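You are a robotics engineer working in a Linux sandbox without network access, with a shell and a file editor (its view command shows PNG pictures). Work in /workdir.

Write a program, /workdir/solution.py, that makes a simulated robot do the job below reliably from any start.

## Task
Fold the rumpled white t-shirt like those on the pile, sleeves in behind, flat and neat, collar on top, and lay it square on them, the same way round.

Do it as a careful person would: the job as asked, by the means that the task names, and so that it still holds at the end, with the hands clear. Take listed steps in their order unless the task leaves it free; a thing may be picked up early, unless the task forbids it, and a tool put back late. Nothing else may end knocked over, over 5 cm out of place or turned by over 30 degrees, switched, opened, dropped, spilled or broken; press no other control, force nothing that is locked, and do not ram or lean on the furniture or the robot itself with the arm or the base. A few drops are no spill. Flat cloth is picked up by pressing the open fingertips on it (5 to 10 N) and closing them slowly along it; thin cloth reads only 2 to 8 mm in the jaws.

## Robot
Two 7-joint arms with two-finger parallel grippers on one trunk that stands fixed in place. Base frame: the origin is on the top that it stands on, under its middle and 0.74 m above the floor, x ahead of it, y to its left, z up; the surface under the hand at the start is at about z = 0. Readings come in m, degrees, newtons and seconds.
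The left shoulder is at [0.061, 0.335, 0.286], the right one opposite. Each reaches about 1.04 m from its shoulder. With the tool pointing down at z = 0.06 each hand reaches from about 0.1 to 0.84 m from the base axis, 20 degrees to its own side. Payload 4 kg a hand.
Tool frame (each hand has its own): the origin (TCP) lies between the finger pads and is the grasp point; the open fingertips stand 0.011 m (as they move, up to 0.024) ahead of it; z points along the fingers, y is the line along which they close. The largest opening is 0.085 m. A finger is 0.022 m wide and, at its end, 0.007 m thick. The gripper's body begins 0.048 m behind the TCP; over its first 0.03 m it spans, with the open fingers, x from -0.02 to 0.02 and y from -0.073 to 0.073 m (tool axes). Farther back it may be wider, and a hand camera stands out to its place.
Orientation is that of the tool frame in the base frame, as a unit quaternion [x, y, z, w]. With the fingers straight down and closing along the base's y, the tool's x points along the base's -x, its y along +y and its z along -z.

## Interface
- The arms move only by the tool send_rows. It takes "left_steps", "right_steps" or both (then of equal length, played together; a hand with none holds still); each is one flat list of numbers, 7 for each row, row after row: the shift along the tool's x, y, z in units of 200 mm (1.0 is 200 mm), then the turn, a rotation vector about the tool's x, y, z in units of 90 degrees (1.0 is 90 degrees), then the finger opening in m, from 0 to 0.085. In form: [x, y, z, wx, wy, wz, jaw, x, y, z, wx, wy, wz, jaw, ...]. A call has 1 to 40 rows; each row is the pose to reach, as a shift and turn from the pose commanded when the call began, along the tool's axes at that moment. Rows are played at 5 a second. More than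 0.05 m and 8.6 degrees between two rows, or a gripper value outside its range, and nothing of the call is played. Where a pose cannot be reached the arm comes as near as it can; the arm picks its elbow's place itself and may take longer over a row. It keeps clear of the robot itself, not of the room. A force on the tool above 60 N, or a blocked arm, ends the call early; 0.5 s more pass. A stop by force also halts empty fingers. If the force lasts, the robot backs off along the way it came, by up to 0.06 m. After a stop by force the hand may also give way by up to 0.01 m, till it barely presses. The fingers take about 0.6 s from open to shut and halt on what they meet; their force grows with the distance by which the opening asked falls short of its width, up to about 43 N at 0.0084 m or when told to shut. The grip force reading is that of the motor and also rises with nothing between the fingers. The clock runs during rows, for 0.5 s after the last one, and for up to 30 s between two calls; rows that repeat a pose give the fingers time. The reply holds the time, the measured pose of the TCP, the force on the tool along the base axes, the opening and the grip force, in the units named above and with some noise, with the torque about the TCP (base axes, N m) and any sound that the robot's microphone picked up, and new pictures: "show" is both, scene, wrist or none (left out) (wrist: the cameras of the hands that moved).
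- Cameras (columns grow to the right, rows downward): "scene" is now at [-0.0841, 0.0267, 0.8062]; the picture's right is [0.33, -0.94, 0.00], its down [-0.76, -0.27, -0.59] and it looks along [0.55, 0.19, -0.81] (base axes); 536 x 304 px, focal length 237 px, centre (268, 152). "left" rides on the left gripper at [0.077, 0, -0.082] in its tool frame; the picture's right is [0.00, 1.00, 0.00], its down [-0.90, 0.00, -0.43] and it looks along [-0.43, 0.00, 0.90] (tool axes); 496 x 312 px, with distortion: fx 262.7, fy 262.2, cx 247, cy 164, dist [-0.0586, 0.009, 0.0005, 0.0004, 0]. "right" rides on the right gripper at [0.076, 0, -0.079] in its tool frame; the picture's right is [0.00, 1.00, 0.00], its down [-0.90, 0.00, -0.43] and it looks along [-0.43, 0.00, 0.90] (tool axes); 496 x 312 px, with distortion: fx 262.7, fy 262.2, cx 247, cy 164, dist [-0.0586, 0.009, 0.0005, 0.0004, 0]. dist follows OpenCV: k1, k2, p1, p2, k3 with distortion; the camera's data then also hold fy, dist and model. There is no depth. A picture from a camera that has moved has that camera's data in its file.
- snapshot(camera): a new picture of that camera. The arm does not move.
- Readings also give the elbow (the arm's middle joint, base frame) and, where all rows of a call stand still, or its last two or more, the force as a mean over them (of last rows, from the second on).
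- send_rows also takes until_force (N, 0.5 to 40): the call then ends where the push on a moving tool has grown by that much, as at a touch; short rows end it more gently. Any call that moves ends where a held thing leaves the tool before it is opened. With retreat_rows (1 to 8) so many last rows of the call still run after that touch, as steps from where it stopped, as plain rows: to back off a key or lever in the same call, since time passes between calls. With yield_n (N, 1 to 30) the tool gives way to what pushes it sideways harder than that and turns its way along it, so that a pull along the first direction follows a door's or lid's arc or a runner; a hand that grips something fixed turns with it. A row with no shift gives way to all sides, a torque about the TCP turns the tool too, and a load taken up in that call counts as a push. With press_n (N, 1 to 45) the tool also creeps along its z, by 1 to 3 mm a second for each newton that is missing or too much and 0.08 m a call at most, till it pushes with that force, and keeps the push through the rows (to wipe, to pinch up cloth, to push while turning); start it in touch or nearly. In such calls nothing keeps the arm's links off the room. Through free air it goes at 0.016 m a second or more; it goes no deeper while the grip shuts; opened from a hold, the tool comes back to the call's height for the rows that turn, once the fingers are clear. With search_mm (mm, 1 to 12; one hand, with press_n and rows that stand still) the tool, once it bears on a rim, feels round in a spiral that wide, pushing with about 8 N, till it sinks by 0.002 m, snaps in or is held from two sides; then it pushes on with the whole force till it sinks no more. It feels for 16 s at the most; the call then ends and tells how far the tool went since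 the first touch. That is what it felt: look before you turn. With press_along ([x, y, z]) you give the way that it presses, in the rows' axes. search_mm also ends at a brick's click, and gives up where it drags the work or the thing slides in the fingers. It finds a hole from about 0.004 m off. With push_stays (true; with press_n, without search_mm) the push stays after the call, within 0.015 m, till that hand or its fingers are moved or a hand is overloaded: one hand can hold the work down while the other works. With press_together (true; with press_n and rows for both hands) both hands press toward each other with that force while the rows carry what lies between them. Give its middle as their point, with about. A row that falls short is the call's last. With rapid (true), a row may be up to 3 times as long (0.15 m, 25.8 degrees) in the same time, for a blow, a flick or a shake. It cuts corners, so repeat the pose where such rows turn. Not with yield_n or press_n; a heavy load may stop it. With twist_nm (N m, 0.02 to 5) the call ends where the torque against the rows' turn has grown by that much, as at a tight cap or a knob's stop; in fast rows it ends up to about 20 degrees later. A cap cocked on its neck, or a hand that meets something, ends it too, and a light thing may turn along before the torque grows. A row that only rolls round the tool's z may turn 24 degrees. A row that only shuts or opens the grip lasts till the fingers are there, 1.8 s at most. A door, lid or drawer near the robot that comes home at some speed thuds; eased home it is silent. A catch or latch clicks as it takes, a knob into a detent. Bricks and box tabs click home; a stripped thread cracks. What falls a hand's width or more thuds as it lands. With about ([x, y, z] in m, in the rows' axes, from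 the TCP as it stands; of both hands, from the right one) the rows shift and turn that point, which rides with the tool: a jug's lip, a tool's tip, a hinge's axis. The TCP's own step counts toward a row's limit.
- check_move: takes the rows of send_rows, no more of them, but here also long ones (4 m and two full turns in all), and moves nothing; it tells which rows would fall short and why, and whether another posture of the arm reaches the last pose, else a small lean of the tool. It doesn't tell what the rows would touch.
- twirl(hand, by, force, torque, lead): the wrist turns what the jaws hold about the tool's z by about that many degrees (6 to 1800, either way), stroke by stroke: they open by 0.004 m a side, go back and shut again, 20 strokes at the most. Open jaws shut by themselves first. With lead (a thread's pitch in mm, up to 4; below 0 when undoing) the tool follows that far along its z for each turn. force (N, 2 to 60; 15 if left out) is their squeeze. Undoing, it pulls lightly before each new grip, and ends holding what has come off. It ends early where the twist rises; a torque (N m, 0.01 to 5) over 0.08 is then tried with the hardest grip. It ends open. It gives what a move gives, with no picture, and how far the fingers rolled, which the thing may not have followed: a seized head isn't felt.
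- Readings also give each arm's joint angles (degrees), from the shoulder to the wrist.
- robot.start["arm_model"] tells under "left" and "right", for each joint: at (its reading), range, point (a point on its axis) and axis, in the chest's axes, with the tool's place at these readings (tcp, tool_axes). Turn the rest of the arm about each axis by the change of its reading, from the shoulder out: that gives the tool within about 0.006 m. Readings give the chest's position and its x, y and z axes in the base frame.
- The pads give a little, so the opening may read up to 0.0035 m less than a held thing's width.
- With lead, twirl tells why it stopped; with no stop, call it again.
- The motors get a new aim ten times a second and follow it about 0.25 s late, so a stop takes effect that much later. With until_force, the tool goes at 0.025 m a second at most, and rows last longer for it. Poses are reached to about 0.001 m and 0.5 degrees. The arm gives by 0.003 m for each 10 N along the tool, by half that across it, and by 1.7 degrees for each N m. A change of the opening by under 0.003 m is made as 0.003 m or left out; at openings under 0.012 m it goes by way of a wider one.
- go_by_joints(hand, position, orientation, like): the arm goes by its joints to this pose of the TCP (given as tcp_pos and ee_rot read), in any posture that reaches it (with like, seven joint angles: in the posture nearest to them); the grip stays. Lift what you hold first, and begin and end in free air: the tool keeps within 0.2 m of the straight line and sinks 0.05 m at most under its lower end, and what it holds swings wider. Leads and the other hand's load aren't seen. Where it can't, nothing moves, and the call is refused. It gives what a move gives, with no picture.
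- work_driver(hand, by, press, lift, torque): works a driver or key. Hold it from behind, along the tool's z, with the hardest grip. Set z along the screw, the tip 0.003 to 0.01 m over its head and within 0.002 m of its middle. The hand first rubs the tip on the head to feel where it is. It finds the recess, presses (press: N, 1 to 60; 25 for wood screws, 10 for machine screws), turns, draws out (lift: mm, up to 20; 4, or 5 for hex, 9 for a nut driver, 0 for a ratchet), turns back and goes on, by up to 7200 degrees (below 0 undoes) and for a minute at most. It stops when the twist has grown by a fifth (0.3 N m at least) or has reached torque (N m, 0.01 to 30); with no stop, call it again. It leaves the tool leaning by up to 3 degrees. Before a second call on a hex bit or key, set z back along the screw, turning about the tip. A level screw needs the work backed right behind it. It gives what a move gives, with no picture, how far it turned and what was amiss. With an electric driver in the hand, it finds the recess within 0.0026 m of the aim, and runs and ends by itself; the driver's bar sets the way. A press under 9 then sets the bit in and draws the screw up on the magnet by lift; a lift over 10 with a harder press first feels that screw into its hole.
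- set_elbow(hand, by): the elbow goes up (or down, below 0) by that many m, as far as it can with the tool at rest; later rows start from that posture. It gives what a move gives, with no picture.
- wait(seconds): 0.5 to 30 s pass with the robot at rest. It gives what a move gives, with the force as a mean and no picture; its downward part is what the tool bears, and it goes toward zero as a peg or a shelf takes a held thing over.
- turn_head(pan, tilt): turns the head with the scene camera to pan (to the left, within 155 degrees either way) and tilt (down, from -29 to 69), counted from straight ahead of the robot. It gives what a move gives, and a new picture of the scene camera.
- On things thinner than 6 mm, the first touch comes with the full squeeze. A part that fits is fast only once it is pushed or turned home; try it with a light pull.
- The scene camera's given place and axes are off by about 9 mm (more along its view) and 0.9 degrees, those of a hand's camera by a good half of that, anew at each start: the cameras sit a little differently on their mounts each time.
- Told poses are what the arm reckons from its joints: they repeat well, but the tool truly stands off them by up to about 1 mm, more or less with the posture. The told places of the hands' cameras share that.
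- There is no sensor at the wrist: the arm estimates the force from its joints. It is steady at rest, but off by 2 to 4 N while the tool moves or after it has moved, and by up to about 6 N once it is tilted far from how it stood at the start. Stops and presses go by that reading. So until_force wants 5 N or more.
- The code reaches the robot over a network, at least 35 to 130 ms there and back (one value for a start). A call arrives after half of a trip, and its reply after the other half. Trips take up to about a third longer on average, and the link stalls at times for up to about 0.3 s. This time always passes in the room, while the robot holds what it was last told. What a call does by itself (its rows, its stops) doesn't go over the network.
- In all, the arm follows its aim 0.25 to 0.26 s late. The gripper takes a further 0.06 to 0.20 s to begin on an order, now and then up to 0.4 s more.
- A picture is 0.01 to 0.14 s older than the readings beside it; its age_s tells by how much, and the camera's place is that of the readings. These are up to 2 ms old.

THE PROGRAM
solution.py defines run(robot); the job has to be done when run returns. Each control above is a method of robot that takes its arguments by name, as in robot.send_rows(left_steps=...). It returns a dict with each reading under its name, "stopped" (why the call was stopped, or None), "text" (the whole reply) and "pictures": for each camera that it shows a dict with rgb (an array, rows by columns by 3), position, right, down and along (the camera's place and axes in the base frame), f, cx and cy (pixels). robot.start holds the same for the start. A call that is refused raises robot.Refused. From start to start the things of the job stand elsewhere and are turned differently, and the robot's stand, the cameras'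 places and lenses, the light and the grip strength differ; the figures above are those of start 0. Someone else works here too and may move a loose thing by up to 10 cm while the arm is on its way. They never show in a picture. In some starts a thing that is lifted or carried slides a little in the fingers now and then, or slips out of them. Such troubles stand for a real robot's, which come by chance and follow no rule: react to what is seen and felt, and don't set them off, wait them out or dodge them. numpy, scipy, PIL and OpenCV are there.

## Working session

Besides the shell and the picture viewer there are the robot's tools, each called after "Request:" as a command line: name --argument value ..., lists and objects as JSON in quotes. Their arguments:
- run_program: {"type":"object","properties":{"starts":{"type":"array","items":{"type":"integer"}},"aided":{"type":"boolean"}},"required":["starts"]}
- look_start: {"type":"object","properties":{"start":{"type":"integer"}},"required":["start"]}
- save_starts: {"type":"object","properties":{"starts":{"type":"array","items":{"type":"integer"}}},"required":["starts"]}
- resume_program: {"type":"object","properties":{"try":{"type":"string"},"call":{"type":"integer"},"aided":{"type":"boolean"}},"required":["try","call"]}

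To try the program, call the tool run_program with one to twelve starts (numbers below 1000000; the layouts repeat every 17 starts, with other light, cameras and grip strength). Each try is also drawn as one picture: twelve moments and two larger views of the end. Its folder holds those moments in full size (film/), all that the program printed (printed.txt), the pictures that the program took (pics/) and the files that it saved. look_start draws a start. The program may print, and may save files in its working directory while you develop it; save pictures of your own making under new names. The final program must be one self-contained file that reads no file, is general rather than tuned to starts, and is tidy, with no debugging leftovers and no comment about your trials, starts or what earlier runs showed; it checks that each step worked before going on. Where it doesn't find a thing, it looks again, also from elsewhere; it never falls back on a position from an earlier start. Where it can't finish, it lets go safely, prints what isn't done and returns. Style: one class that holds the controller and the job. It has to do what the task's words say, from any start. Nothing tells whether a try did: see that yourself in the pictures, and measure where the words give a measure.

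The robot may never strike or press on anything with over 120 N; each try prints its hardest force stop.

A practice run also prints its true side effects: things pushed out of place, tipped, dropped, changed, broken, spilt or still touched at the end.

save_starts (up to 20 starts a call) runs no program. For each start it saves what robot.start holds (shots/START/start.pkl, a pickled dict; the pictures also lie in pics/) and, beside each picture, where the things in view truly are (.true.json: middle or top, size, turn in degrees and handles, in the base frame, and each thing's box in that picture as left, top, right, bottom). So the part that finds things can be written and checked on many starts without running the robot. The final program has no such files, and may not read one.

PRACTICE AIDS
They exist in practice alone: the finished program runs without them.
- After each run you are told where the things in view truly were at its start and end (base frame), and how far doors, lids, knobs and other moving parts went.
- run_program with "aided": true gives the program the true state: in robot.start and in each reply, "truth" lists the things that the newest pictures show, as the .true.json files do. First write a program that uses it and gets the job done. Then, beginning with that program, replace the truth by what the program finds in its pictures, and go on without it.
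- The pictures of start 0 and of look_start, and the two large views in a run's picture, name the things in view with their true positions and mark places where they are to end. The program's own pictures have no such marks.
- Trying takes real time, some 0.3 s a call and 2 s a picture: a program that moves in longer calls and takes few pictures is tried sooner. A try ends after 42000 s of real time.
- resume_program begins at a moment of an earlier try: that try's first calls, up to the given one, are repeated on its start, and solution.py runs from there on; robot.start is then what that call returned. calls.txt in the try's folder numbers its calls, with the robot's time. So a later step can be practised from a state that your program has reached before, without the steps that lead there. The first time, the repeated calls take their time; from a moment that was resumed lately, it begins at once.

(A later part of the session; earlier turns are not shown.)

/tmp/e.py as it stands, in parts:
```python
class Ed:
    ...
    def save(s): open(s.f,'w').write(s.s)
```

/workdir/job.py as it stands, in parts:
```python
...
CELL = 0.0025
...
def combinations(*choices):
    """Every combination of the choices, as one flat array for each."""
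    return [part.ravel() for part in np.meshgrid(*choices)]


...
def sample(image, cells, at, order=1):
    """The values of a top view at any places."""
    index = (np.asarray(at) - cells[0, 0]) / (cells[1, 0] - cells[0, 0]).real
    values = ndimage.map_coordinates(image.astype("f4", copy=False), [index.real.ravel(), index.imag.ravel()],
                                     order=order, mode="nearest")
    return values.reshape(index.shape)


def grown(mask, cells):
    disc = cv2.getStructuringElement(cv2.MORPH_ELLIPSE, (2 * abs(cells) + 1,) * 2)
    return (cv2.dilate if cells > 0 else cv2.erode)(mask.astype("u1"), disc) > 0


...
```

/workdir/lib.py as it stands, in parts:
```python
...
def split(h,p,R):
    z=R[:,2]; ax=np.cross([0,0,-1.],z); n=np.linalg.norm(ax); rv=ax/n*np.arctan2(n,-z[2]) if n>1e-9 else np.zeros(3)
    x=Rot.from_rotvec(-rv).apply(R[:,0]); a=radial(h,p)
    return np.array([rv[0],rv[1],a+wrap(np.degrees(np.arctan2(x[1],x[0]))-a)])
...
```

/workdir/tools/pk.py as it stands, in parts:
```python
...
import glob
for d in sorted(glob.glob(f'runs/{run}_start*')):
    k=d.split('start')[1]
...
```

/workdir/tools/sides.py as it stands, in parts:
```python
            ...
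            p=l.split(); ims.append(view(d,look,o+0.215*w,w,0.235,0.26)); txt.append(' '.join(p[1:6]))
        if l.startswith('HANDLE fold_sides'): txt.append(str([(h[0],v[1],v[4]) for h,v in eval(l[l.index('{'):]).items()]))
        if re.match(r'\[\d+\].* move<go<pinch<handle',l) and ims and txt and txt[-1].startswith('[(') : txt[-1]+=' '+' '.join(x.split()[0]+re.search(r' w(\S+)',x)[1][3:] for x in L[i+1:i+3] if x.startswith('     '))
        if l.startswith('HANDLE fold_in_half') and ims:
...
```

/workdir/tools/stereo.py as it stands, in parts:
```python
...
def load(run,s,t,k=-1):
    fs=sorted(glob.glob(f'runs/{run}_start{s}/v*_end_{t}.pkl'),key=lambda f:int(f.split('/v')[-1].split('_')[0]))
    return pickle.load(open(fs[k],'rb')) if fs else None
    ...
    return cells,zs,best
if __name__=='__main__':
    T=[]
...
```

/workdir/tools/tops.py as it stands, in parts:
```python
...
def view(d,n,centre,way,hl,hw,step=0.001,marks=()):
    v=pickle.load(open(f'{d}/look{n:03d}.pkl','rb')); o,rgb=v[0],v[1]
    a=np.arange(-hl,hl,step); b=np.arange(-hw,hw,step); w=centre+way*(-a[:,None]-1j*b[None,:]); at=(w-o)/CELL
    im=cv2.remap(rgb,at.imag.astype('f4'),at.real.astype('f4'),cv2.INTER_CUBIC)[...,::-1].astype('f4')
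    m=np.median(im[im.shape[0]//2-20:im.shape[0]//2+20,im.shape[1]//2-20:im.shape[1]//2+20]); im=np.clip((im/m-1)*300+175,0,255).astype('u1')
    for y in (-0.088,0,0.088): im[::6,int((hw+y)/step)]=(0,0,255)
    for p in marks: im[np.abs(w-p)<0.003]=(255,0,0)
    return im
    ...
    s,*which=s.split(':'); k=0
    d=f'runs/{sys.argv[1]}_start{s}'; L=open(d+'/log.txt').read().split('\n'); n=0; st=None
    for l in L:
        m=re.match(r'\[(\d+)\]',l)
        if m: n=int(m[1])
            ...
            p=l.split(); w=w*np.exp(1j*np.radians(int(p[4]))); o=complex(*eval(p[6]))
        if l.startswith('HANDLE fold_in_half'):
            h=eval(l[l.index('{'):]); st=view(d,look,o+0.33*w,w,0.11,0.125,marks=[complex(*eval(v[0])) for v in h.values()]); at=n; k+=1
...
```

View /workdir/view/s.png

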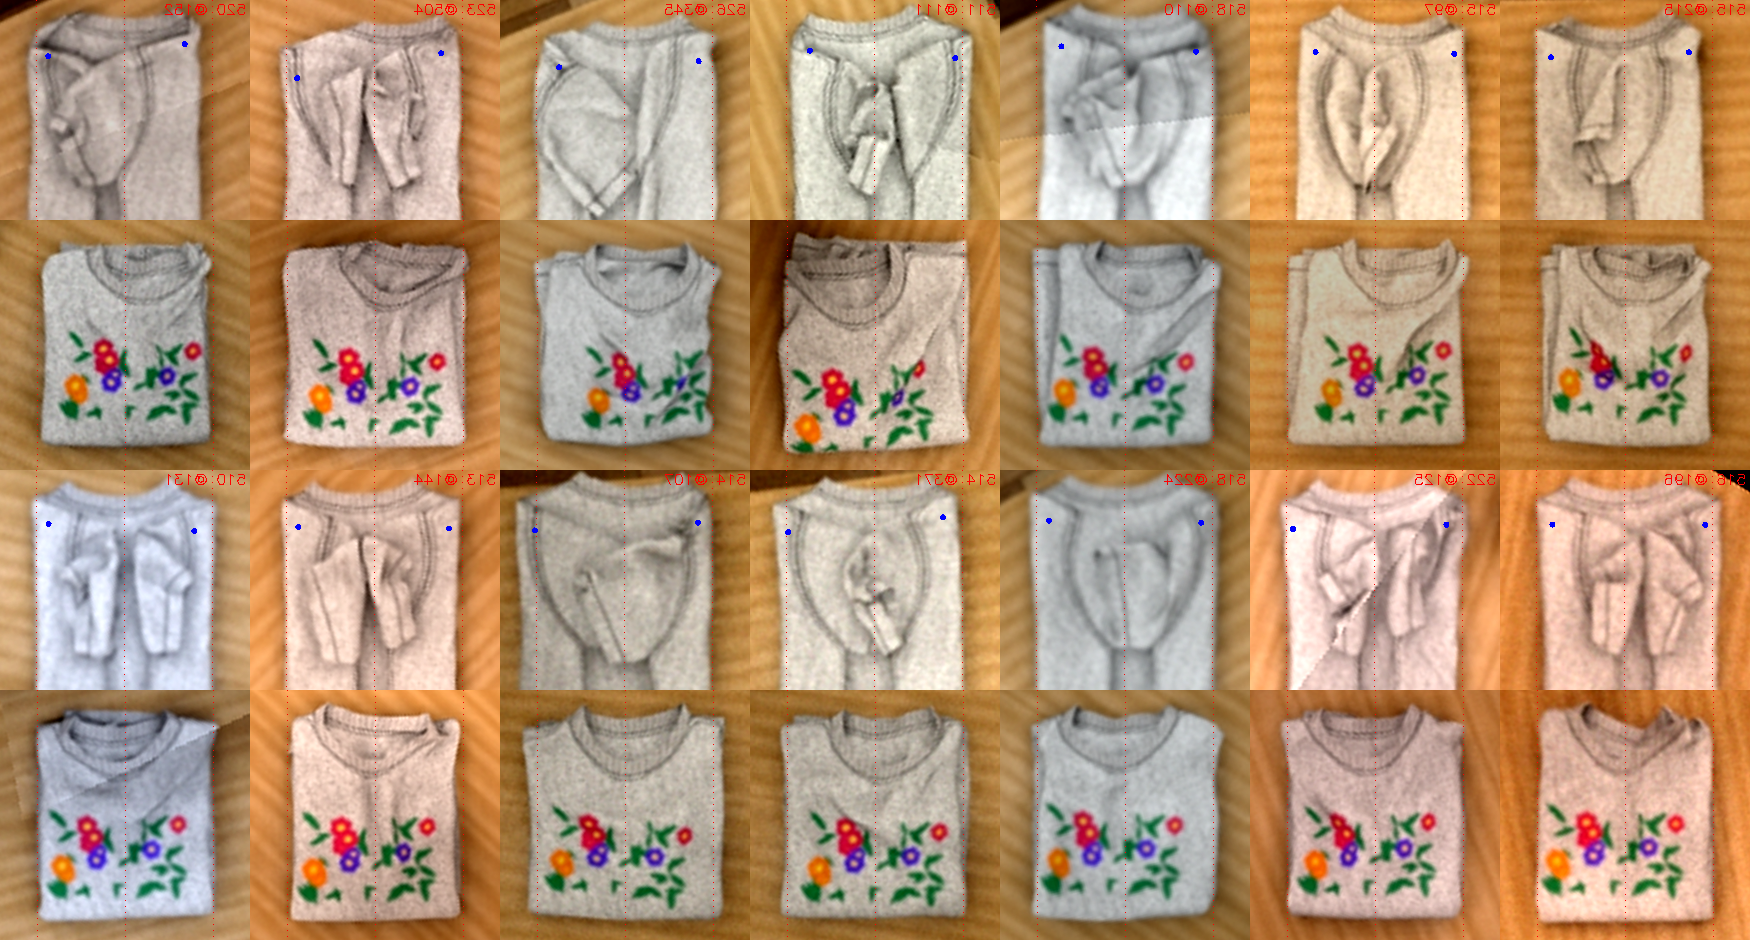

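```bash
cd /workdir; cat > tools/lines.py <<'EOF'
import sys,glob,re,cv2,numpy as np,pickle
sys.path.insert(0,'/workdir')
from job import *
def local(d,n,o,w):
    v=pickle.load(open(f'{d}/look{n:03d}.pkl','rb')); N=v[1].shape[0]
    mask=np.unpackbits(v[2])[:N*N].reshape(N,N)>0; i,j=np.nonzero(mask)
    return (v[0]+CELL*(i+1j*j)-o)/w
R=[]
for run in sys.argv[1:]:
  for d in sorted(glob.glob(f'runs/{run}_start*')):
    L=open(d+'/log.txt').read().split('\n'); n=0; pend=None
    for i,l in enumerate(L):
        m=re.match(r'\[(\d+)\]',l)
        if m: n=int(m[1])
        if l.startswith('LOOK'): look=n
        if l.startswith('flat'): p=l.split(); w=np.exp(1j*np.radians(int(p[-1]))); o=complex(*eval(p[-2])); k=0; pend=None
        if l.startswith('HANDLE fold_sides'):
            h=eval(l[l.index('{'):]); P=sorted([((complex(*eval(v[0]))-o)/w,(complex(*eval(v[2]))-o)/w,v[1],v[4],hand) for hand,v in h.items()],key=lambda t:t[0].real); pend=(P,look); done=False; W={}
        if re.match(r'\[\d+\].* move<go<pinch<handle',l) and pend:
            W.update({x.split()[0]:float(re.search(r' w(\S+)',x)[1]) for x in L[i+1:i+3] if x.startswith('     ')})
        if re.match(r'\[\d+\].* move<handle<fold_sides',l): done=True
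        if l.startswith('sides') and pend and done:
            P,before=pend; pend=None; k+=1
            if k>2 or len(P)<2: continue
            side=np.sign(P[0][0].imag); a=local(d,look,o,w); b=local(d,before,o,w)
            ext=lambda a,x0,x1,s: np.percentile(s*a.imag[(a.real>x0)&(a.real<x1)],99)+0.001 if ((a.real>x0)&(a.real<x1)).sum()>20 else np.nan
            tip=ext(b,0.22,0.40,side); aim=[side*(p[0].imag+p[1].imag)/2 for p in P]
            shift=[-(ext(a,x0,x1,-side)-ext(b,x0,x1,-side)) for x0,x1 in((0.02,0.1),(0.25,0.36))]
            r=[int(run),int(d[-3:]),k,side,tip,P[1][0].real,aim[0],aim[1],ext(a,0.02,0.08,side),ext(a,0.17,0.23,side),ext(a,0.29,0.33,side),ext(a,0.37,0.40,side),shift[1],W.get(P[1][4][0],0)]
            R.append(r)
            if run=='033': print(r[1],k,int(side),'tip %.3f at %.3f | aim %.3f %.3f | got hem %.3f mid %.3f arm %.3f top %.3f | other %.3f w %.4f'%tuple(r[4:]),P[1][2:4])
R=np.array(R); np.save('view/lines.npy',R)
for run in set(R[:,0]):
  for k in (1,2):
    for lo,hi in((0,0.195),(0.195,0.22),(0.22,1)):
        m=(R[:,0]==run)&(R[:,2]==k)&(R[:,4]>lo)&(R[:,4]<=hi)
        if m.any(): e=R[m][:,[8,9,10,11]]-R[m][:,[6,6,7,7]]; print(int(run),k,lo,m.sum(),'got-aim',np.round(np.nanmean(e,0)*1e3,1),'sd',np.round(np.nanstd(e,0)*1e3,1))
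EOF
python3 tools/lines.py 033 022
```

```text
510 1 -1 tip 0.187 at 0.339 | aim 0.090 0.091 | got hem 0.095 mid 0.088 arm 0.084 top 0.086 | other -0.001 w 0.0054 (0, 0)
510 2 1 tip 0.189 at 0.313 | aim 0.084 0.094 | got hem 0.090 mid 0.091 arm 0.092 top 0.095 | other -0.002 w 0.0031 (21, 10)
511 1 1 tip 0.168 at 0.356 | aim 0.088 0.093 | got hem 0.092 mid 0.096 arm 0.098 top 0.102 | other -0.001 w 0.0065 (21, 0)
511 2 -1 tip 0.200 at 0.305 | aim 0.082 0.079 | got hem 0.083 mid 0.077 arm 0.076 top 0.075 | other -0.003 w 0.0058 (0, 0)
513 1 -1 tip 0.197 at 0.324 | aim 0.088 0.093 | got hem 0.090 mid 0.089 arm 0.087 top 0.091 | other 0.000 w 0.0060 (0, 0)
513 2 1 tip 0.195 at 0.319 | aim 0.086 0.089 | got hem 0.082 mid 0.082 arm 0.083 top 0.086 | other -0.002 w 0.0036 (0, 0)
514 1 -1 tip 0.188 at 0.337 | aim 0.090 0.092 | got hem 0.095 mid 0.103 arm 0.103 top 0.110 | other -0.002 w 0.0024 (0, 0)
514 2 1 tip 0.212 at 0.324 | aim 0.091 0.084 | got hem 0.095 mid 0.091 arm 0.090 top 0.088 | other 0.000 w 0.0020 (10, 10)
514 1 -1 tip 0.213 at 0.314 | aim 0.092 0.097 | got hem 0.094 mid 0.092 arm 0.091 top 0.098 | other -0.002 w 0.0028 (0, 0)
514 2 1 tip 0.205 at 0.321 | aim 0.090 0.090 | got hem 0.091 mid 0.094 arm 0.094 top 0.091 | other 0.002 w 0.0044 (21, 0)
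515 1 -1 tip 0.187 at 0.281 | aim 0.086 0.089 | got hem 0.086 mid 0.091 arm 0.094 top 0.096 | other -0.002 w 0.0032 (0, 0)
515 2 1 tip 0.196 at 0.320 | aim 0.086 0.080 | got hem 0.094 mid 0.083 arm 0.076 top 0.067 | other -0.003 w 0.0036 (10, 0)
515 1 -1 tip 0.197 at 0.321 | aim 0.087 0.091 | got hem 0.086 mid 0.090 arm 0.090 top 0.090 | other -0.003 w 0.0032 (0, 0)
515 2 1 tip 0.199 at 0.318 | aim 0.084 0.083 | got hem 0.082 mid 0.080 arm 0.076 top 0.075 | other -0.000 w 0.0052 (10, 0)
516 1 1 tip 0.195 at 0.321 | aim 0.090 0.091 | got hem 0.094 mid 0.090 arm 0.090 top 0.093 | other -0.001 w 0.0032 (10, 0)
516 2 -1 tip 0.205 at 0.327 | aim 0.083 0.089 | got hem 0.083 mid 0.083 arm 0.085 top 0.089 | other -0.004 w 0.0048 (0, 0)
517 1 -1 tip 0.195 at 0.329 | aim 0.088 0.092 | got hem 0.086 mid 0.084 arm 0.085 top 0.092 | other -0.002 w 0.0037 (10, 10)
517 2 1 tip 0.203 at 0.313 | aim 0.089 0.090 | got hem 0.093 mid 0.094 arm 0.091 top 0.088 | other -0.004 w 0.0043 (0, 0)
518 1 -1 tip 0.182 at 0.316 | aim 0.088 0.092 | got hem 0.085 mid 0.091 arm 0.088 top 0.092 | other -0.001 w 0.0029 (0, 0)
518 2 1 tip 0.227 at 0.324 | aim 0.088 0.087 | got hem 0.093 mid 0.085 arm 0.083 top 0.080 | other -0.001 w 0.0032 (0, 0)
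518 1 -1 tip 0.219 at 0.315 | aim 0.088 0.091 | got hem 0.090 mid 0.090 arm 0.091 top 0.095 | other -0.002 w 0.0048 (0, 0)
518 2 1 tip 0.201 at 0.327 | aim 0.085 0.086 | got hem 0.089 mid 0.090 arm 0.091 top 0.093 | other -0.002 w 0.0019 (0, 0)
520 1 -1 tip 0.183 at 0.313 | aim 0.088 0.089 | got hem 0.094 mid 0.095 arm 0.091 top 0.095 | other -0.006 w 0.0060 (0, 0)
520 2 1 tip 0.227 at 0.307 | aim 0.076 0.085 | got hem 0.073 mid 0.078 arm 0.078 top 0.079 | other 0.000 w 0.0027 (10, 10)
522 1 -1 tip 0.191 at 0.330 | aim 0.090 0.093 | got hem 0.094 mid 0.087 arm 0.084 top 0.088 | other -0.001 w 0.0056 (0, 0)
522 2 1 tip 0.177 at 0.315 | aim 0.081 0.094 | got hem 0.083 mid 0.084 arm 0.088 top 0.097 | other -0.000 w 0.0048 (21, 0)
523 1 -1 tip 0.220 at 0.313 | aim 0.091 0.095 | got hem 0.046 mid 0.078 arm 0.097 top 0.113 | other 0.000 w 0.0020 (0, 0)
523 2 1 tip 0.226 at 0.313 | aim 0.102 0.095 | got hem 0.105 mid 0.094 arm 0.086 top 0.084 | other -0.005 w 0.0036 (21, 0)
523 1 -1 tip 0.192 at 0.323 | aim 0.090 0.092 | got hem 0.092 mid 0.091 arm 0.091 top 0.096 | other -0.001 w 0.0024 (0, 0)
523 2 1 tip 0.203 at 0.311 | aim 0.087 0.090 | got hem 0.085 mid 0.081 arm 0.080 top 0.077 | other -0.003 w 0.0048 (21, 0)
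523 1 -1 tip 0.190 at 0.338 | aim 0.090 0.094 | got hem 0.088 mid 0.092 arm 0.092 top 0.098 | other -0.001 w 0.0048 (0, 0)
523 2 1 tip 0.192 at 0.308 | aim 0.092 0.090 | got hem 0.091 mid 0.087 arm 0.081 top 0.078 | other -0.002 w 0.0044 (21, 0)
526 1 -1 tip 0.197 at 0.316 | aim 0.086 0.087 | got hem 0.085 mid 0.092 arm 0.091 top 0.083 | other -0.002 w 0.0023 (10, 10)
526 1 -1 tip 0.202 at 0.293 | aim 0.085 0.086 | got hem 0.084 mid 0.091 arm 0.093 top 0.089 | other 0.000 w 0.0023 (0, 0)
526 2 1 tip 0.159 at 0.351 | aim 0.085 0.081 | got hem 0.083 mid 0.087 arm 0.087 top 0.082 | other -0.002 w 0.0035 (0, 0)
33 1 0 10 got-aim [ 1.9  3.  -0.7  3.9] sd [3.3 5.  5.9 6.5]
33 1 0.195 8 got-aim [-4.5  0.6 -0.1  2.5] sd [15.4  5.5  4.4  6.2]
33 2 0 5 got-aim [ 0.1  0.3 -3.2 -1.7] sd [3.7 4.6 5.2 5.3]
33 2 0.195 9 got-aim [ 1.8 -0.4 -1.2 -3.1] sd [3.1 4.  5.6 7. ]
33 2 0.22 3 got-aim [ 2.  -2.9 -6.6 -7.9] sd [3.3 4.4 2.4 2.3]
22 1 0 9 got-aim [-3.7  0.5 -0.5  1.1] sd [6.1 4.4 5.3 6.7]
22 1 0.195 16 got-aim [13.6 -0.1 -2.7  0.8] sd [53.6  4.   4.1  4.3]
22 1 0.22 6 got-aim [ 9.1  8.  18.1 11. ] sd [20.4 24.9 53.8 26.8]
22 2 0 7 got-aim [ 1.  -0.8 -3.1 -4.3] sd [3.8 5.7 7.1 5.4]
22 2 0.195 19 got-aim [-2.8 -3.7 -4.  -4.1] sd [7.7 6.5 7.7 8.2]
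22 2 0.22 1 got-aim [1.9 7.5 1.  0.3] sd [0. 0. 0. 0.]
```

```bash
cd /workdir; sed -n 148,158p job.py; sed -n 806,821p job.py; sed -n 960,1003p job.py; python3 -c "
import numpy as np
R=np.load('view/lines.npy'); np.set_printoptions(linewidth=200,precision=3,suppress=True)
print(R[(R[:,0]==22)&(R[:,4]<0.18)][:,[1,2,4,11]])
print(R[(R[:,0]==22)&(R[:,2]==2)][:,[1,4,11]].T)"; python3 tools/summ2.py 022 | grep -o "S \[[-0-9]* [0-9]*\] H[^#]*" | cut -c1-110 | head -40
```

```text
def groove_depth(shade):
    """How much darker than its two sides each cell is."""
    return cv2.morphologyEx(shade, cv2.MORPH_BLACKHAT, cv2.getStructuringElement(cv2.MORPH_ELLIPSE, (9, 9)))


def border(mask):
    """Row and column of each cell round a blob, in their order."""
    contours = cv2.findContours(mask.astype("u1"), cv2.RETR_EXTERNAL, cv2.CHAIN_APPROX_NONE)[0]
    return tuple(max(contours, key=len)[:, 0, ::-1].T)

    @staticmethod
    def box_round(view, mask, way=None):
        """The rectangle round a blob; its length runs the nearest to a given way."""
        points = view.cells[border(mask)]
        _, size, angle = cv2.minAreaRect(np.c_[points.real, points.imag].astype("f4"))
        along = np.exp(1j * np.radians(angle + (90 if size[1] > size[0] else 0)))
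        along *= 1j ** np.round(np.angle((way or along) / along) / (np.pi / 2))
        slants = np.angle(((np.roll(points, 24) - points) / along) ** 4) / 4
        along *= np.exp(1j * np.append(slants[np.abs(slants) < 0.17], 0).mean())
        local = view.cells[mask] / along
        ends = [np.percentile(part, [0.5, 99.5]) for part in (local.real, local.imag)]
        length, width = (np.ptp(end) + 2 * CELL for end in ends)
        return SimpleNamespace(centre=along * complex(ends[0].mean(), ends[1].mean()), way=along,
                               length=length, width=width, fill=mask.sum() * CELL ** 2 / (size[0] * size[1]))


    @staticmethod
    def fitted(view, distance, guess):
        """Fits origin, turn and further numbers of a shape to the outline in a view."""
        def misses(p, at):
            return distance((at - complex(p[0], p[1])) * np.exp(-1j * p[2]), *p[3:])
        p = optimize.least_squares(misses, guess, args=(view.outline[::3],), loss="cauchy", f_scale=0.005,
                                   diff_step=None, x_scale=0.05, max_nfev=40).x
        near = view.seen[::2, ::2] & (np.abs(view.cells[::2, ::2] - view.centre) < 0.45)
        model, real = misses(p, view.cells[::2, ::2][near]) < 0, view.mask[::2, ::2][near]
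        return SimpleNamespace(origin=complex(p[0], p[1]), way=np.exp(1j * p[2]), rest=p[3:],
                               match=(model & real).sum() / max(1, (model | real).sum()),
                               miss=np.minimum(np.abs(misses(p, view.outline)), 0.02).mean())

    def recognise(self, view):
        """The shirt that explains a view best, flat or folded over along one line."""
        area = view.mask.sum() * CELL ** 2
        angle, offset, middle, size = self.creases
        near = np.argsort(np.abs(np.log(size / area / 1.05)))[:220]
        angle, offset, middle = angle[near], offset[near], middle[near]
        points = view.outline[np.linspace(0, len(view.outline) - 1, 50).astype(int)] - view.centre
        turns = np.radians(np.arange(0, 360, 7.5))
        local = points * np.exp(-1j * turns)[:, None, None] + middle[:, None]
        misses = np.abs(self.creased_distance(local, np.exp(1j * angle)[:, None], offset[:, None])).mean(-1)
        fits = []
        for _ in range(14):
            turn, i = np.unravel_index(misses.argmin(), misses.shape)
            origin = view.centre - middle[i] * np.exp(1j * turns[turn])
            fits.append(self.fitted(view, lambda at, a, d: self.creased_distance(at, np.exp(1j * a), d),
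                                    [origin.real, origin.imag, turns[turn], angle[i], offset[i]]))
            misses[np.ix_(np.cos(turns - turns[turn]) > 0.95,
                          (np.cos(angle - angle[i]) > 0.9) & (np.abs(offset - offset[i]) < 0.05))] = 9
        return min(fits, key=lambda fit: fit.miss - 0.03 * fit.match)

    def flat_fit(self, view):
        """The flat shirt that comes nearest to a view."""
        turns = np.radians(np.arange(0, 360, 7.5))
        local = (view.outline[::6] - view.centre) * np.exp(-1j * turns)[:, None] + MIDDLE
        misses = np.abs(self.pattern_distance(local)).mean(1)
        dips = np.flatnonzero((misses <= np.roll(misses, 1)) & (misses <= np.roll(misses, -1)))
        origins = view.centre - MIDDLE * np.exp(1j * turns)
        return min((self.fitted(view, self.pattern_distance, [origins[i].real, origins[i].imag, turns[i]])
                    for i in dips), key=lambda fit: fit.miss - 0.03 * fit.match)

[[422.      1.      0.179   0.093]
 [424.      1.      0.169   0.106]]
[[409.    409.    411.    411.    412.    412.    412.    413.    414.    415.    415.    415.    416.    416.    418.    418.    420.    421.    421.    421.    422.    422.    422.    424.
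  424.    424.    424.   ]
 [  0.204   0.198   0.205   0.193   0.198   0.182   0.195   0.199   0.218   0.202   0.203   0.193   0.199   0.191   0.213   0.185   0.203   0.225   0.196   0.2     0.182   0.211   0.201   0.203
    0.216   0.188   0.204]
 [  0.085   0.096   0.069   0.094   0.093   0.078   0.087   0.091   0.086   0.093   0.08    0.087   0.087   0.092   0.076   0.083   0.067   0.103   0.094   0.076   0.085   0.081   0.071   0.097
    0.09    0.081   0.084]]
S [086 089] H 203x184 P{} p p 201x183 P{siz0.82} bite C C{ple1.34 bul0.83 cor1.01 ove1.10} 
S [092 086] H 212x184 P{} p 212x184 P{} bite C C{} p C{} <FINISHED> <END>
S [080 090] H 199x173 P{siz0.95} p 199x173 P{siz0.96} bite C C{cor0.87 ove1.39} 
S [084 089] H 210x175 P{} p p p 210x175 P{} bite C <too few layers were caught> 204x178 P{} bite C C{} p <STOP
S [092 091] H 213x190 P{cor0.86} p 213x189 P{cor0.86} bite C C{ove0.89} p C{ove0.90} <FINISHED> 
S [081 094] H 197x184 P{siz1.09} 
S [091 090] H 205x183 P{} bite C C{cor0.86 ove0.98} <FINISHED> <END>
S [076 096] H 210x178 P{} bite C C{bul0.94} <FINISHED> 
S [079 091] H 202x177 P{} p 202x178 P{} bite C <REFUSED go_by_joints it found no way there; nothing moved [ > 
S [082 093] H 215x186 P{} p p 215x186 P{} p 215x186 P{} bite C C{} p p C{} <FINISHED> 
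S [081 092] H 215x177 P{} p 216x178 P{} bite C C{} p C{} <FINISHED> <END>
S [090 089] H 219x184 P{} p p 219x184 P{} bite C C{} p p C{ove0.76} <FINISHED> 
S [080 088] H 210x186 P{ple1.88} 
S [096 085] H 199x194 P{ple1.91 bul1.52 cor1.21 siz1.14} 
S [066 099] H 213x167 P{} bite C C{ple1.03} 
S [089 091] H 215x184 P{} bite C <too few layers were caught> 219x192 P{} p p 219x189 P{} bite C C{siz0.93 ove
S [081 100] H 205x192 P{siz0.92} bite C C{ple3.97 bul1.08 cor0.96 siz1.10 ove1.32} 
S [079 096] H 213x182 P{} bite C C{} <FINISHED> <END>
S [092 085] H 215x216 P{bul2.28 mid0.95 cor1.48 siz1.36} 
S [086 086] H 200x187 P{siz0.90} p <a move ended early: out of reach> <REFUSED send_rows 0.0859 is not a numbe
S [098 081] H 210x193 P{ple1.03} 
S [088 092] H 214x180 P{} p p 214x180 P{} bite C11.3 C{} p p C{} <FINISHED> 
S [084 096] H 214x182 P{ple0.84 cor0.82} p p 214x182 P{ple0.94 cor0.78} bite C C{} p p C{} <FINISHED> <END>
S [091 089] H 198x181 P{ple2.00 siz0.91} 
S [089 079] H 203x179 P{} p 203x179 P{} bite C C{cor0.77 ove0.77} p p C{ove0.80} <FINISHED> 
S [084 089] H 205x187 P{} bite C29.6 <the arms cannot do that there> 206x186 P{} bite C33.0 <the arms cannot d
S [089 091] H 214x197 P{} bite C C{ove0.76} <FINISHED> 
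S [096 088] H 212x200 P{ple0.84 bul1.17 cor0.98} 
S [085 093] H 210x185 P{ple3.88 cor0.79} 
S [074 099] H 215x190 P{ple0.81 bul0.76 cor0.86} bite C C{} <FINISHED> <END>
```

```bash
cd /workdir; cat > tools/collars.py <<'EOF'
import sys,glob,re,cv2,numpy as np,pickle
sys.path.insert(0,'/workdir')
from job import *
def get(d,n):
    v=pickle.load(open(f'{d}/look{n:03d}.pkl','rb')); N=v[1].shape[0]; u=lambda b:np.unpackbits(b)[:N*N].reshape(N,N)>0
    i,j=np.indices((N,N)); return SimpleNamespace(cells=v[0]+CELL*(i+1j*j),rgb=v[1].astype('f4'),mask=u(v[2]),seen=u(v[3]),ink=u(v[4]))
def collar(view,box):
    shade=np.log(view.rgb.max(-1)+4)
    lines=np.minimum(cv2.GaussianBlur(shade,(0,0),2.5)-cv2.GaussianBlur(shade,(0,0),0.8),0.04)*(grown(view.mask,-3)&~grown(view.ink,3))
    low,across,half,deep,skew=(p[:,None] for p in combinations(box.length/2-np.arange(0.035,0.09,0.0025),np.arange(-0.045,0.046,0.0025),np.arange(0.046,0.067,0.005),[0.045,0.06],[-0.2,0,0.2]))
    t=np.linspace(-1.2,1.2,31)
    arcs=low+1j*across+(deep*(1-np.cos(t))+1j*half*np.sin(t))*np.exp(1j*skew)
    score=sample(lines,view.cells,box.centre+box.way*arcs).mean(1); b=score.argmax()
    return arcs[b],score[b],(low+1j*across+0.6*deep*np.exp(1j*skew))[b,0]
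if __name__=='__main__':
  T=[]
  for run in sys.argv[1].split(','):
    for d in sorted(glob.glob(f'runs/{run}_start*')):
        L=open(d+'/log.txt').read().split('\n'); n=0; fresh=False
        for l in L:
            m=re.match(r'\[(\d+)\]',l)
            if m: n=int(m[1])
            if l.startswith('HANDLE fold_in_half') or l.startswith('HANDLE carry'): fresh=True
            box=None
            if l.startswith('packet') and fresh and 'P' in sys.argv[2]:
                p=l.split(); box=SimpleNamespace(centre=complex(*eval(p[4])),way=np.exp(1j*np.radians(int(p[5]))),length=float(p[1][:5])); tag='P'
            if l.startswith("box ['check_stack") and fresh and 'None' not in l and 'C' in sys.argv[2]:
                p=l[l.index(']')+1:].split(); box=SimpleNamespace(centre=complex(*eval(p[0])),way=np.exp(1j*np.radians(int(p[1]))),length=float(p[2][:5])); tag='C'
            if box:
                fresh=False; v=get(d,n); arc,sc,mid=collar(v,box); step=0.0015
                a=np.arange(-0.125,0.125,step); b=np.arange(-0.11,0.11,step); loc=-a[:,None]-1j*b[None,:]; at=(box.centre+box.way*loc-v.cells[0,0])/CELL
                im=cv2.remap(v.rgb,at.imag.astype('f4'),at.real.astype('f4'),cv2.INTER_CUBIC)[...,::-1]; im=np.clip((im/np.median(im[60:100,50:100])-1)*300+175,0,255).astype('u1')
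                for q in arc[::3]: im[np.abs(loc-q)<0.0015]=(255,0,0)
                cv2.putText(im,f'{d[-3:]}@{n}{tag}',(2,10),0,0.38,(0,0,255),1); cv2.putText(im,f'{mid.imag*1e3:.0f} s{sc*1e3:.0f} d{(box.length/2-arc.real.min())*1e3:.0f}',(2,162),0,0.42,(255,0,0),1); T.append(im)
  cols=12
  while len(T)%cols: T.append(T[0]*0)
  cv2.imwrite('view/s.png',np.vstack([np.hstack(T[i:i+cols]) for i in range(0,len(T),cols)]))
EOF
sed -n 111,115p job.py; sed -n 137,147p job.py; time python3 tools/collars.py 033,022 PC
```

```text
def combinations(*choices):
    """Every combination of the choices, as one flat array for each."""
    return [part.ravel() for part in np.meshgrid(*choices)]


def sample(image, cells, at, order=1):
    """The values of a top view at any places."""
    index = (np.asarray(at) - cells[0, 0]) / (cells[1, 0] - cells[0, 0]).real
    values = ndimage.map_coordinates(image.astype("f4", copy=False), [index.real.ravel(), index.imag.ravel()],
                                     order=order, mode="nearest")
    return values.reshape(index.shape)


def grown(mask, cells):
    disc = cv2.getStructuringElement(cv2.MORPH_ELLIPSE, (2 * abs(cells) + 1,) * 2)
    return (cv2.dilate if cells > 0 else cv2.erode)(mask.astype("u1"), disc) > 0
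real	0m4.003s
user	0m3.745s
sys	0m0.407s
```

View /workdir/view/s.png

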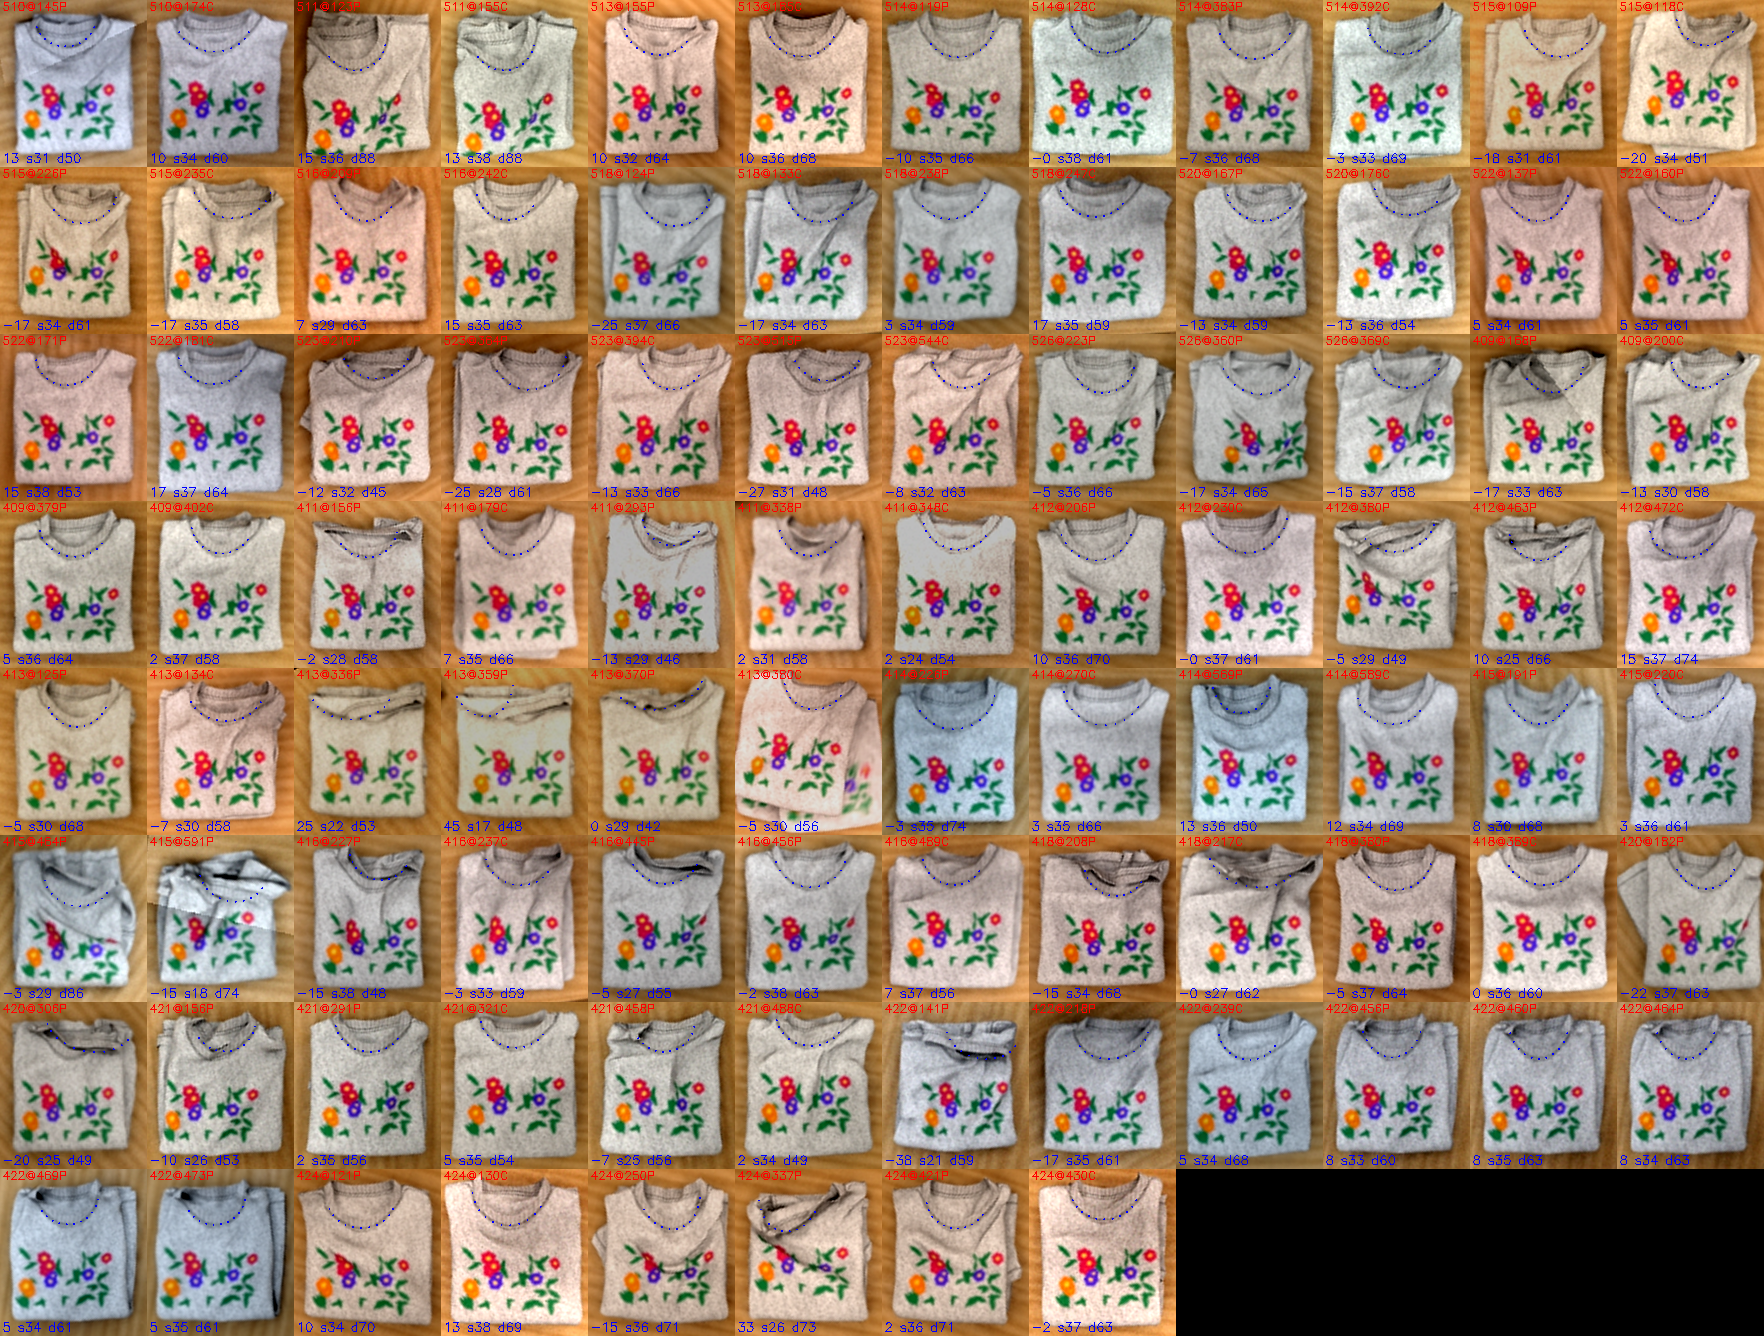

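```bash
cd /workdir; grep -hE "^edges|^laid by|^flat|^HANDLE (lay|fold)|^pairs|^trying|^crease|^DRAG" runs/033_start517/log.txt | cut -c1-200 | head -70; for s in 510 511 513 514 515 516 518 520 522 523 526; do echo $s $(grep -h "^laid by" runs/033_start$s/log.txt | head -1); done
python3 - <<'EOF'
import glob,re,numpy as np
E=[]
for f in glob.glob('runs/022_*/log.txt'):
    L=open(f).read().split('\n')
    for i,l in enumerate(L):
        if l.startswith('flat') and 'sha' not in l and 'TRUE' in L[i-1]:
            t=eval(L[i-1].split('TRUE')[1]); p=l.split(); w=np.exp(1j*np.radians(int(p[-1]))); o=complex(*eval(p[-2]))
            k=[v for n,v in t.items() if 'top' in n and isinstance(v,list)]
            if k: E.append((complex(*k[0][:2])-o)/w)
E=np.array(E); print(len(E),np.median(E.real),np.median(E.imag),np.percentile(E.imag,[16,84]))
EOF
```

```text
edges [(46, 1.065, False), (136, 0.375, False), (-134, 0.705, True), (-44, 0.445, True)]
edges [(46, 1.065, False), (136, 0.375, False), (-134, 0.705, True), (-44, 0.433, True)]
edges [(46, 1.053, False), (136, 0.375, False), (-134, 0.705, True), (-44, 0.433, True)]
edges [(46, 1.053, False), (136, 0.353, False), (-134, 0.705, True), (-44, 0.433, True)]
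flat m0.33 e11.7 shainf (0.016,0.570) 6
crease m0.64 e9.3 [ 4.88 -0.01]
pairs 
flat m0.53 e13.5 shainf (0.567,-0.179) 118
crease m0.86 e8.3 [ 0.99 -0.01]
pairs 
flat m0.72 e9.9 shainf (0.223,-0.162) 77
crease m0.84 e8.6 [4.   0.06]
pairs shoulders-up
laid by shoulders drag 0.13 cost 5.1 best folding place cost 22.17
HANDLE lay_face_down cost 5.1 total 47.5 {'right': ['(0.183,0.211)', 10, '(0.059,0.122)', -39, 0], 'left': ['(0.424,0.156)', 0, '(0.220,-0.087)', -39, 10]}
flat m0.92 e6.0 ple1.9 cor0.4 end0.3 pla2.4 (0.432,0.235) -143
crease m0.94 e4.9 [1.7  0.17]
pairs shoulders-down hem-down
laid by hem drag 0.065 cost 11.8 best folding place cost 22.17
HANDLE lay_face_down cost 11.8 total 47.5 {'right': ['(0.477,0.098)', 0, '(0.122,-0.049)', -131, 0], 'left': ['(0.327,0.317)', 10, '(0.390,-0.085)', -131, 21]}
trying again: the arms have no clear way there
trying again: the arms have no clear way there
trying again: the arms have no clear way there
flat m0.94 e4.2 ple0.0 cor0.0 end0.2 pla2.2 (0.256,-0.088) 84
crease m0.96 e3.2 [1.66 0.18]
pairs shoulders-down hem-down
laid by shoulders drag 0.065 cost 10.6 best folding place cost 22.17
flat m0.52 e12.8 shainf (0.686,0.088) 170
crease m0.86 e7.7 [ 5.33 -0.02]
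pairs shoulders-down
laid by shoulders drag 0.065 cost 9.4 best folding place cost 22.17
HANDLE lay_face_down cost 9.4 total 56.7 {'left': ['(0.615,0.220)', 9, '(0.439,0.267)', -4, 10], 'right': ['(0.369,0.233)', 0, '(0.187,0.300)', -4, 21]}
trying again: a move ended early: stopped in row 9 (right hand): the held thing left the tool; the commanded pose is now the measured one
flat m0.32 e13.3 shainf (0.873,0.025) 136
crease m0.60 e10.3 [4.64 0.01]
pairs 
flat m0.62 e11.0 shainf (0.289,0.027) 29
crease m0.89 e6.4 [5.1  0.02]
pairs 
flat m0.68 e11.4 shainf (-0.031,0.336) -23
crease m0.91 e5.3 [2.36 0.05]
pairs shoulders-up
laid by shoulders drag 0.065 cost 8.6 best folding place cost 22.17
HANDLE lay_face_down cost 8.6 total 149.2 {'left': ['(0.326,0.359)', 10, '(0.449,0.233)', -94, 10], 'right': ['(0.277,0.109)', 0, '(0.207,0.297)', -94, 10]}
flat m0.91 e7.6 ple4.7 cor0.5 end1.0 pla64.2 (0.212,-0.085) 72
crease m0.93 e6.4 [1.72 0.17]
pairs shoulders-down hem-down
laid by shoulders drag 0.065 cost 9.6 best folding place cost 22.17
HANDLE lay_face_down cost 9.6 total 60.7 {'right': ['(0.194,0.295)', 21, '(0.187,0.301)', 9, 21], 'left': ['(0.429,0.223)', 10, '(0.439,0.267)', 9, 10]}
flat m0.93 e5.8 ple3.2 cor0.2 end0.5 pla0.5 (0.277,-0.075) 85
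crease m0.95 e4.9 [5.02 0.21]
pairs shoulders-down hem-down
laid by shoulders drag 0.065 cost 9.5 best folding place cost 22.17
flat m0.62 e11.7 shainf (0.209,0.008) 4
crease m0.84 e9.8 [1.86 0.04]
pairs 
flat m0.60 e12.1 shainf (0.149,0.013) -16
crease m0.82 e9.8 [ 5.29 -0.  ]
pairs 
flat m0.51 e11.7 shainf (0.505,0.002) -169
crease m0.73 e10.9 [ 1.25 -0.03]
pairs 
flat m0.71 e13.5 shainf (0.613,0.131) -175
crease m0.85 e9.1 [2.2  0.09]
pairs shoulders-up
laid by shoulders drag 0.13 cost 8.8 best folding place cost 22.17
HANDLE lay_face_down cost 8.8 total 55.6 {'right': ['(0.287,-0.050)', 0, '(0.059,0.123)', -148, 0], 'left': ['(0.260,0.199)', 10, '(0.220,-0.089)', -148, 10]}
flat m0.95 e4.2 ple0.0 cor0.0 end0.0 pla2.6 (0.422,0.239) -143
crease m0.96 e3.7 [1.57 0.21]
pairs shoulders-down hem-down
510 laid by shoulders drag 0.13 cost 2.0 best folding place cost 4.3
511 laid by hem drag 0.065 cost 3.6 best folding place cost 8.84
513 laid by hem drag 0.065 cost 0.7 best folding place cost 4.44
514 laid by hem drag 0.065 cost 10.5 best folding place cost 33.58
515 laid by shoulders drag 0.065 cost 7.6 best folding place cost 20.12
516 laid by hem drag 0.065 cost 13.3 best folding place cost 15.29
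518 laid by shoulders drag 0.065 cost 6.6 best folding place cost 24.04
520 laid by shoulders drag 0.065 cost 10.3 best folding place cost 40.71
522 laid by shoulders drag 0.065 cost 6.8 best folding place cost 16.97
523 laid by hem drag 0.065 cost 9.6 best folding place cost 4.94
526 laid by shoulders drag 0.065 cost 9.9 best folding place cost 36.08
numpy/_core/fromnumeric.py:3860: RuntimeWarning: Mean of empty slice.
  return _methods._mean(a, axis=axis, dtype=dtype,
numpy/_core/_methods.py:144: RuntimeWarning: invalid value encountered in scalar divide
  ret = ret.dtype.type(ret / rcount)
Traceback (most recent call last):
  File "<stdin>", line 10, in <module>
IndexError: index -1 is out of bounds for axis 0 with size 0
```

```bash
cd /workdir; grep -h -B1 "^flat" runs/022_start409/log.txt | grep TRUE | tail -1 | cut -c1-400
```

```text
   TRUE {'centre': [0.352, 0.057, 0.005], 'corners': [[0.395, 0.292, 0.031], [0.116, 0.0, 0.024], [0.392, -0.199, 0.012], [0.621, 0.026, 0.002]], 'top_z': 0.041, 'own_corners': [[0.621, 0.026, 0.002], [0.403, -0.188, 0.002], [0.12, -0.001, 0.013], [0.392, 0.285, 0.01]], 'lies_open': 0.92, 'neck': [0.207, 0.185, 0.002]}
```

```bash
cd /workdir; python3 - <<'EOF'
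import glob,re,numpy as np
E=[];H=[]
for f in glob.glob('runs/022_*/log.txt'):
    L=open(f).read().split('\n')
    for i,l in enumerate(L):
        if l.startswith('flat') and 'sha' not in l and 'TRUE' in L[i-1]:
            t=eval(L[i-1].split('TRUE')[1]); p=l.split(); w=np.exp(1j*np.radians(int(p[-1]))); o=complex(*eval(p[-2]))
            E.append((complex(*t['neck'][:2])-o)/w); H.append((np.mean([complex(*c[:2]) for c in t['own_corners'][:2]])-o)/w)
E=np.array(E);H=np.array(H); print(len(E),np.median(E.real),np.median(E.imag),np.percentile(E.imag,[16,84]),np.percentile(H.imag,[16,50,84]))
EOF
```

```text
74 0.4116406286320083 0.0017220191076371928 [-0.00661815  0.01030331] [-0.01838295 -0.00359064  0.00294493]
```

```bash
cd /workdir; python3 - <<'EOF'
import glob,re,sys,numpy as np,cv2
sys.path.insert(0,'tools'); sys.path.insert(0,'.')
from collars import *
R=[];T=[]
for f in sorted(glob.glob('runs/022_*/log.txt')):
    L=open(f).read().split('\n'); d=f[:-8]
    for i,l in enumerate(L):
        m=re.match(r'\[(\d+)\]',l)
        if m: n=int(m[1])
        if l.startswith('flat') and 'sha' not in l and 'TRUE' in L[i-1]:
            nxt=next((x for x in L[i:] if x.startswith('HANDLE')),'')
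            if 'fold_sides' not in nxt: continue
            t=eval(L[i-1].split('TRUE')[1]); p=l.split(); w=np.exp(1j*np.radians(int(p[-1]))); o=complex(*eval(p[-2]))
            v=get(d,n); loc=(v.cells[v.mask]-o)/w; neck=(complex(*t['neck'][:2])-o)/w
            ys=np.arange(-0.13,0.131,0.005); top=np.array([loc.real[np.abs(loc.imag-y)<0.003].max() for y in ys])
            best=min(((np.std(top[k]-np.interp(np.abs(ys[k]-s),[0,0.025,0.058,0.07,0.128],[0.41,0.41,0.425,0.411,0.387])-np.polyval(np.polyfit(ys[k],top[k]-np.interp(np.abs(ys[k]-s),[0,0.025,0.058,0.07,0.128],[0.41,0.41,0.425,0.411,0.387]),1),ys[k])),s) for s in np.arange(-0.03,0.031,0.002) for k in [np.abs(ys-s)<0.095]))
            arm=np.percentile(loc.imag[np.abs(loc.real-0.2)<0.015],[0.5,99.5]).mean(); hem=np.percentile(loc.imag[np.abs(loc.real-0.06)<0.015],[0.5,99.5]).mean()
            R.append((neck.imag,best[1],best[0],arm,hem))
            a=np.arange(-0.06,0.04,0.001); b=np.arange(-0.15,0.15,0.001); q=0.39-a[:,None]-1j*b[None,:]; at=(o+w*q-v.cells[0,0])/CELL
            im=cv2.remap(v.rgb,at.imag.astype('f4'),at.real.astype('f4'),cv2.INTER_CUBIC)[...,::-1]; im=np.clip((im/np.median(im[70:,100:200])-1)*300+175,0,255).astype('u1')
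            im[np.abs(q-neck)<0.003]=(0,0,255); im[np.abs(q-0.435-1j*best[1])<0.003]=(255,0,0); im[::5,150]=0; T.append(im)
R=np.array(R); print(len(R),'sd neck',R[:,0].std(),'sd after',(R[:,0]-R[:,1]).std(),np.corrcoef(R.T)[0].round(2),'sd seen',R[:,1].std(), R[:,3:].std(0))
while len(T)%6: T.append(T[0]*0)
cv2.imwrite('view/s.png',np.vstack([np.hstack(T[i:i+6]) for i in range(0,len(T),6)]))
EOF
```

```text
31 sd neck 0.007197369089434021 sd after 0.00412930642239363 [ 1.    0.83  0.16  0.46 -0.1 ] sd seen 0.007173775805892981 [0.00282264 0.01943474]
```

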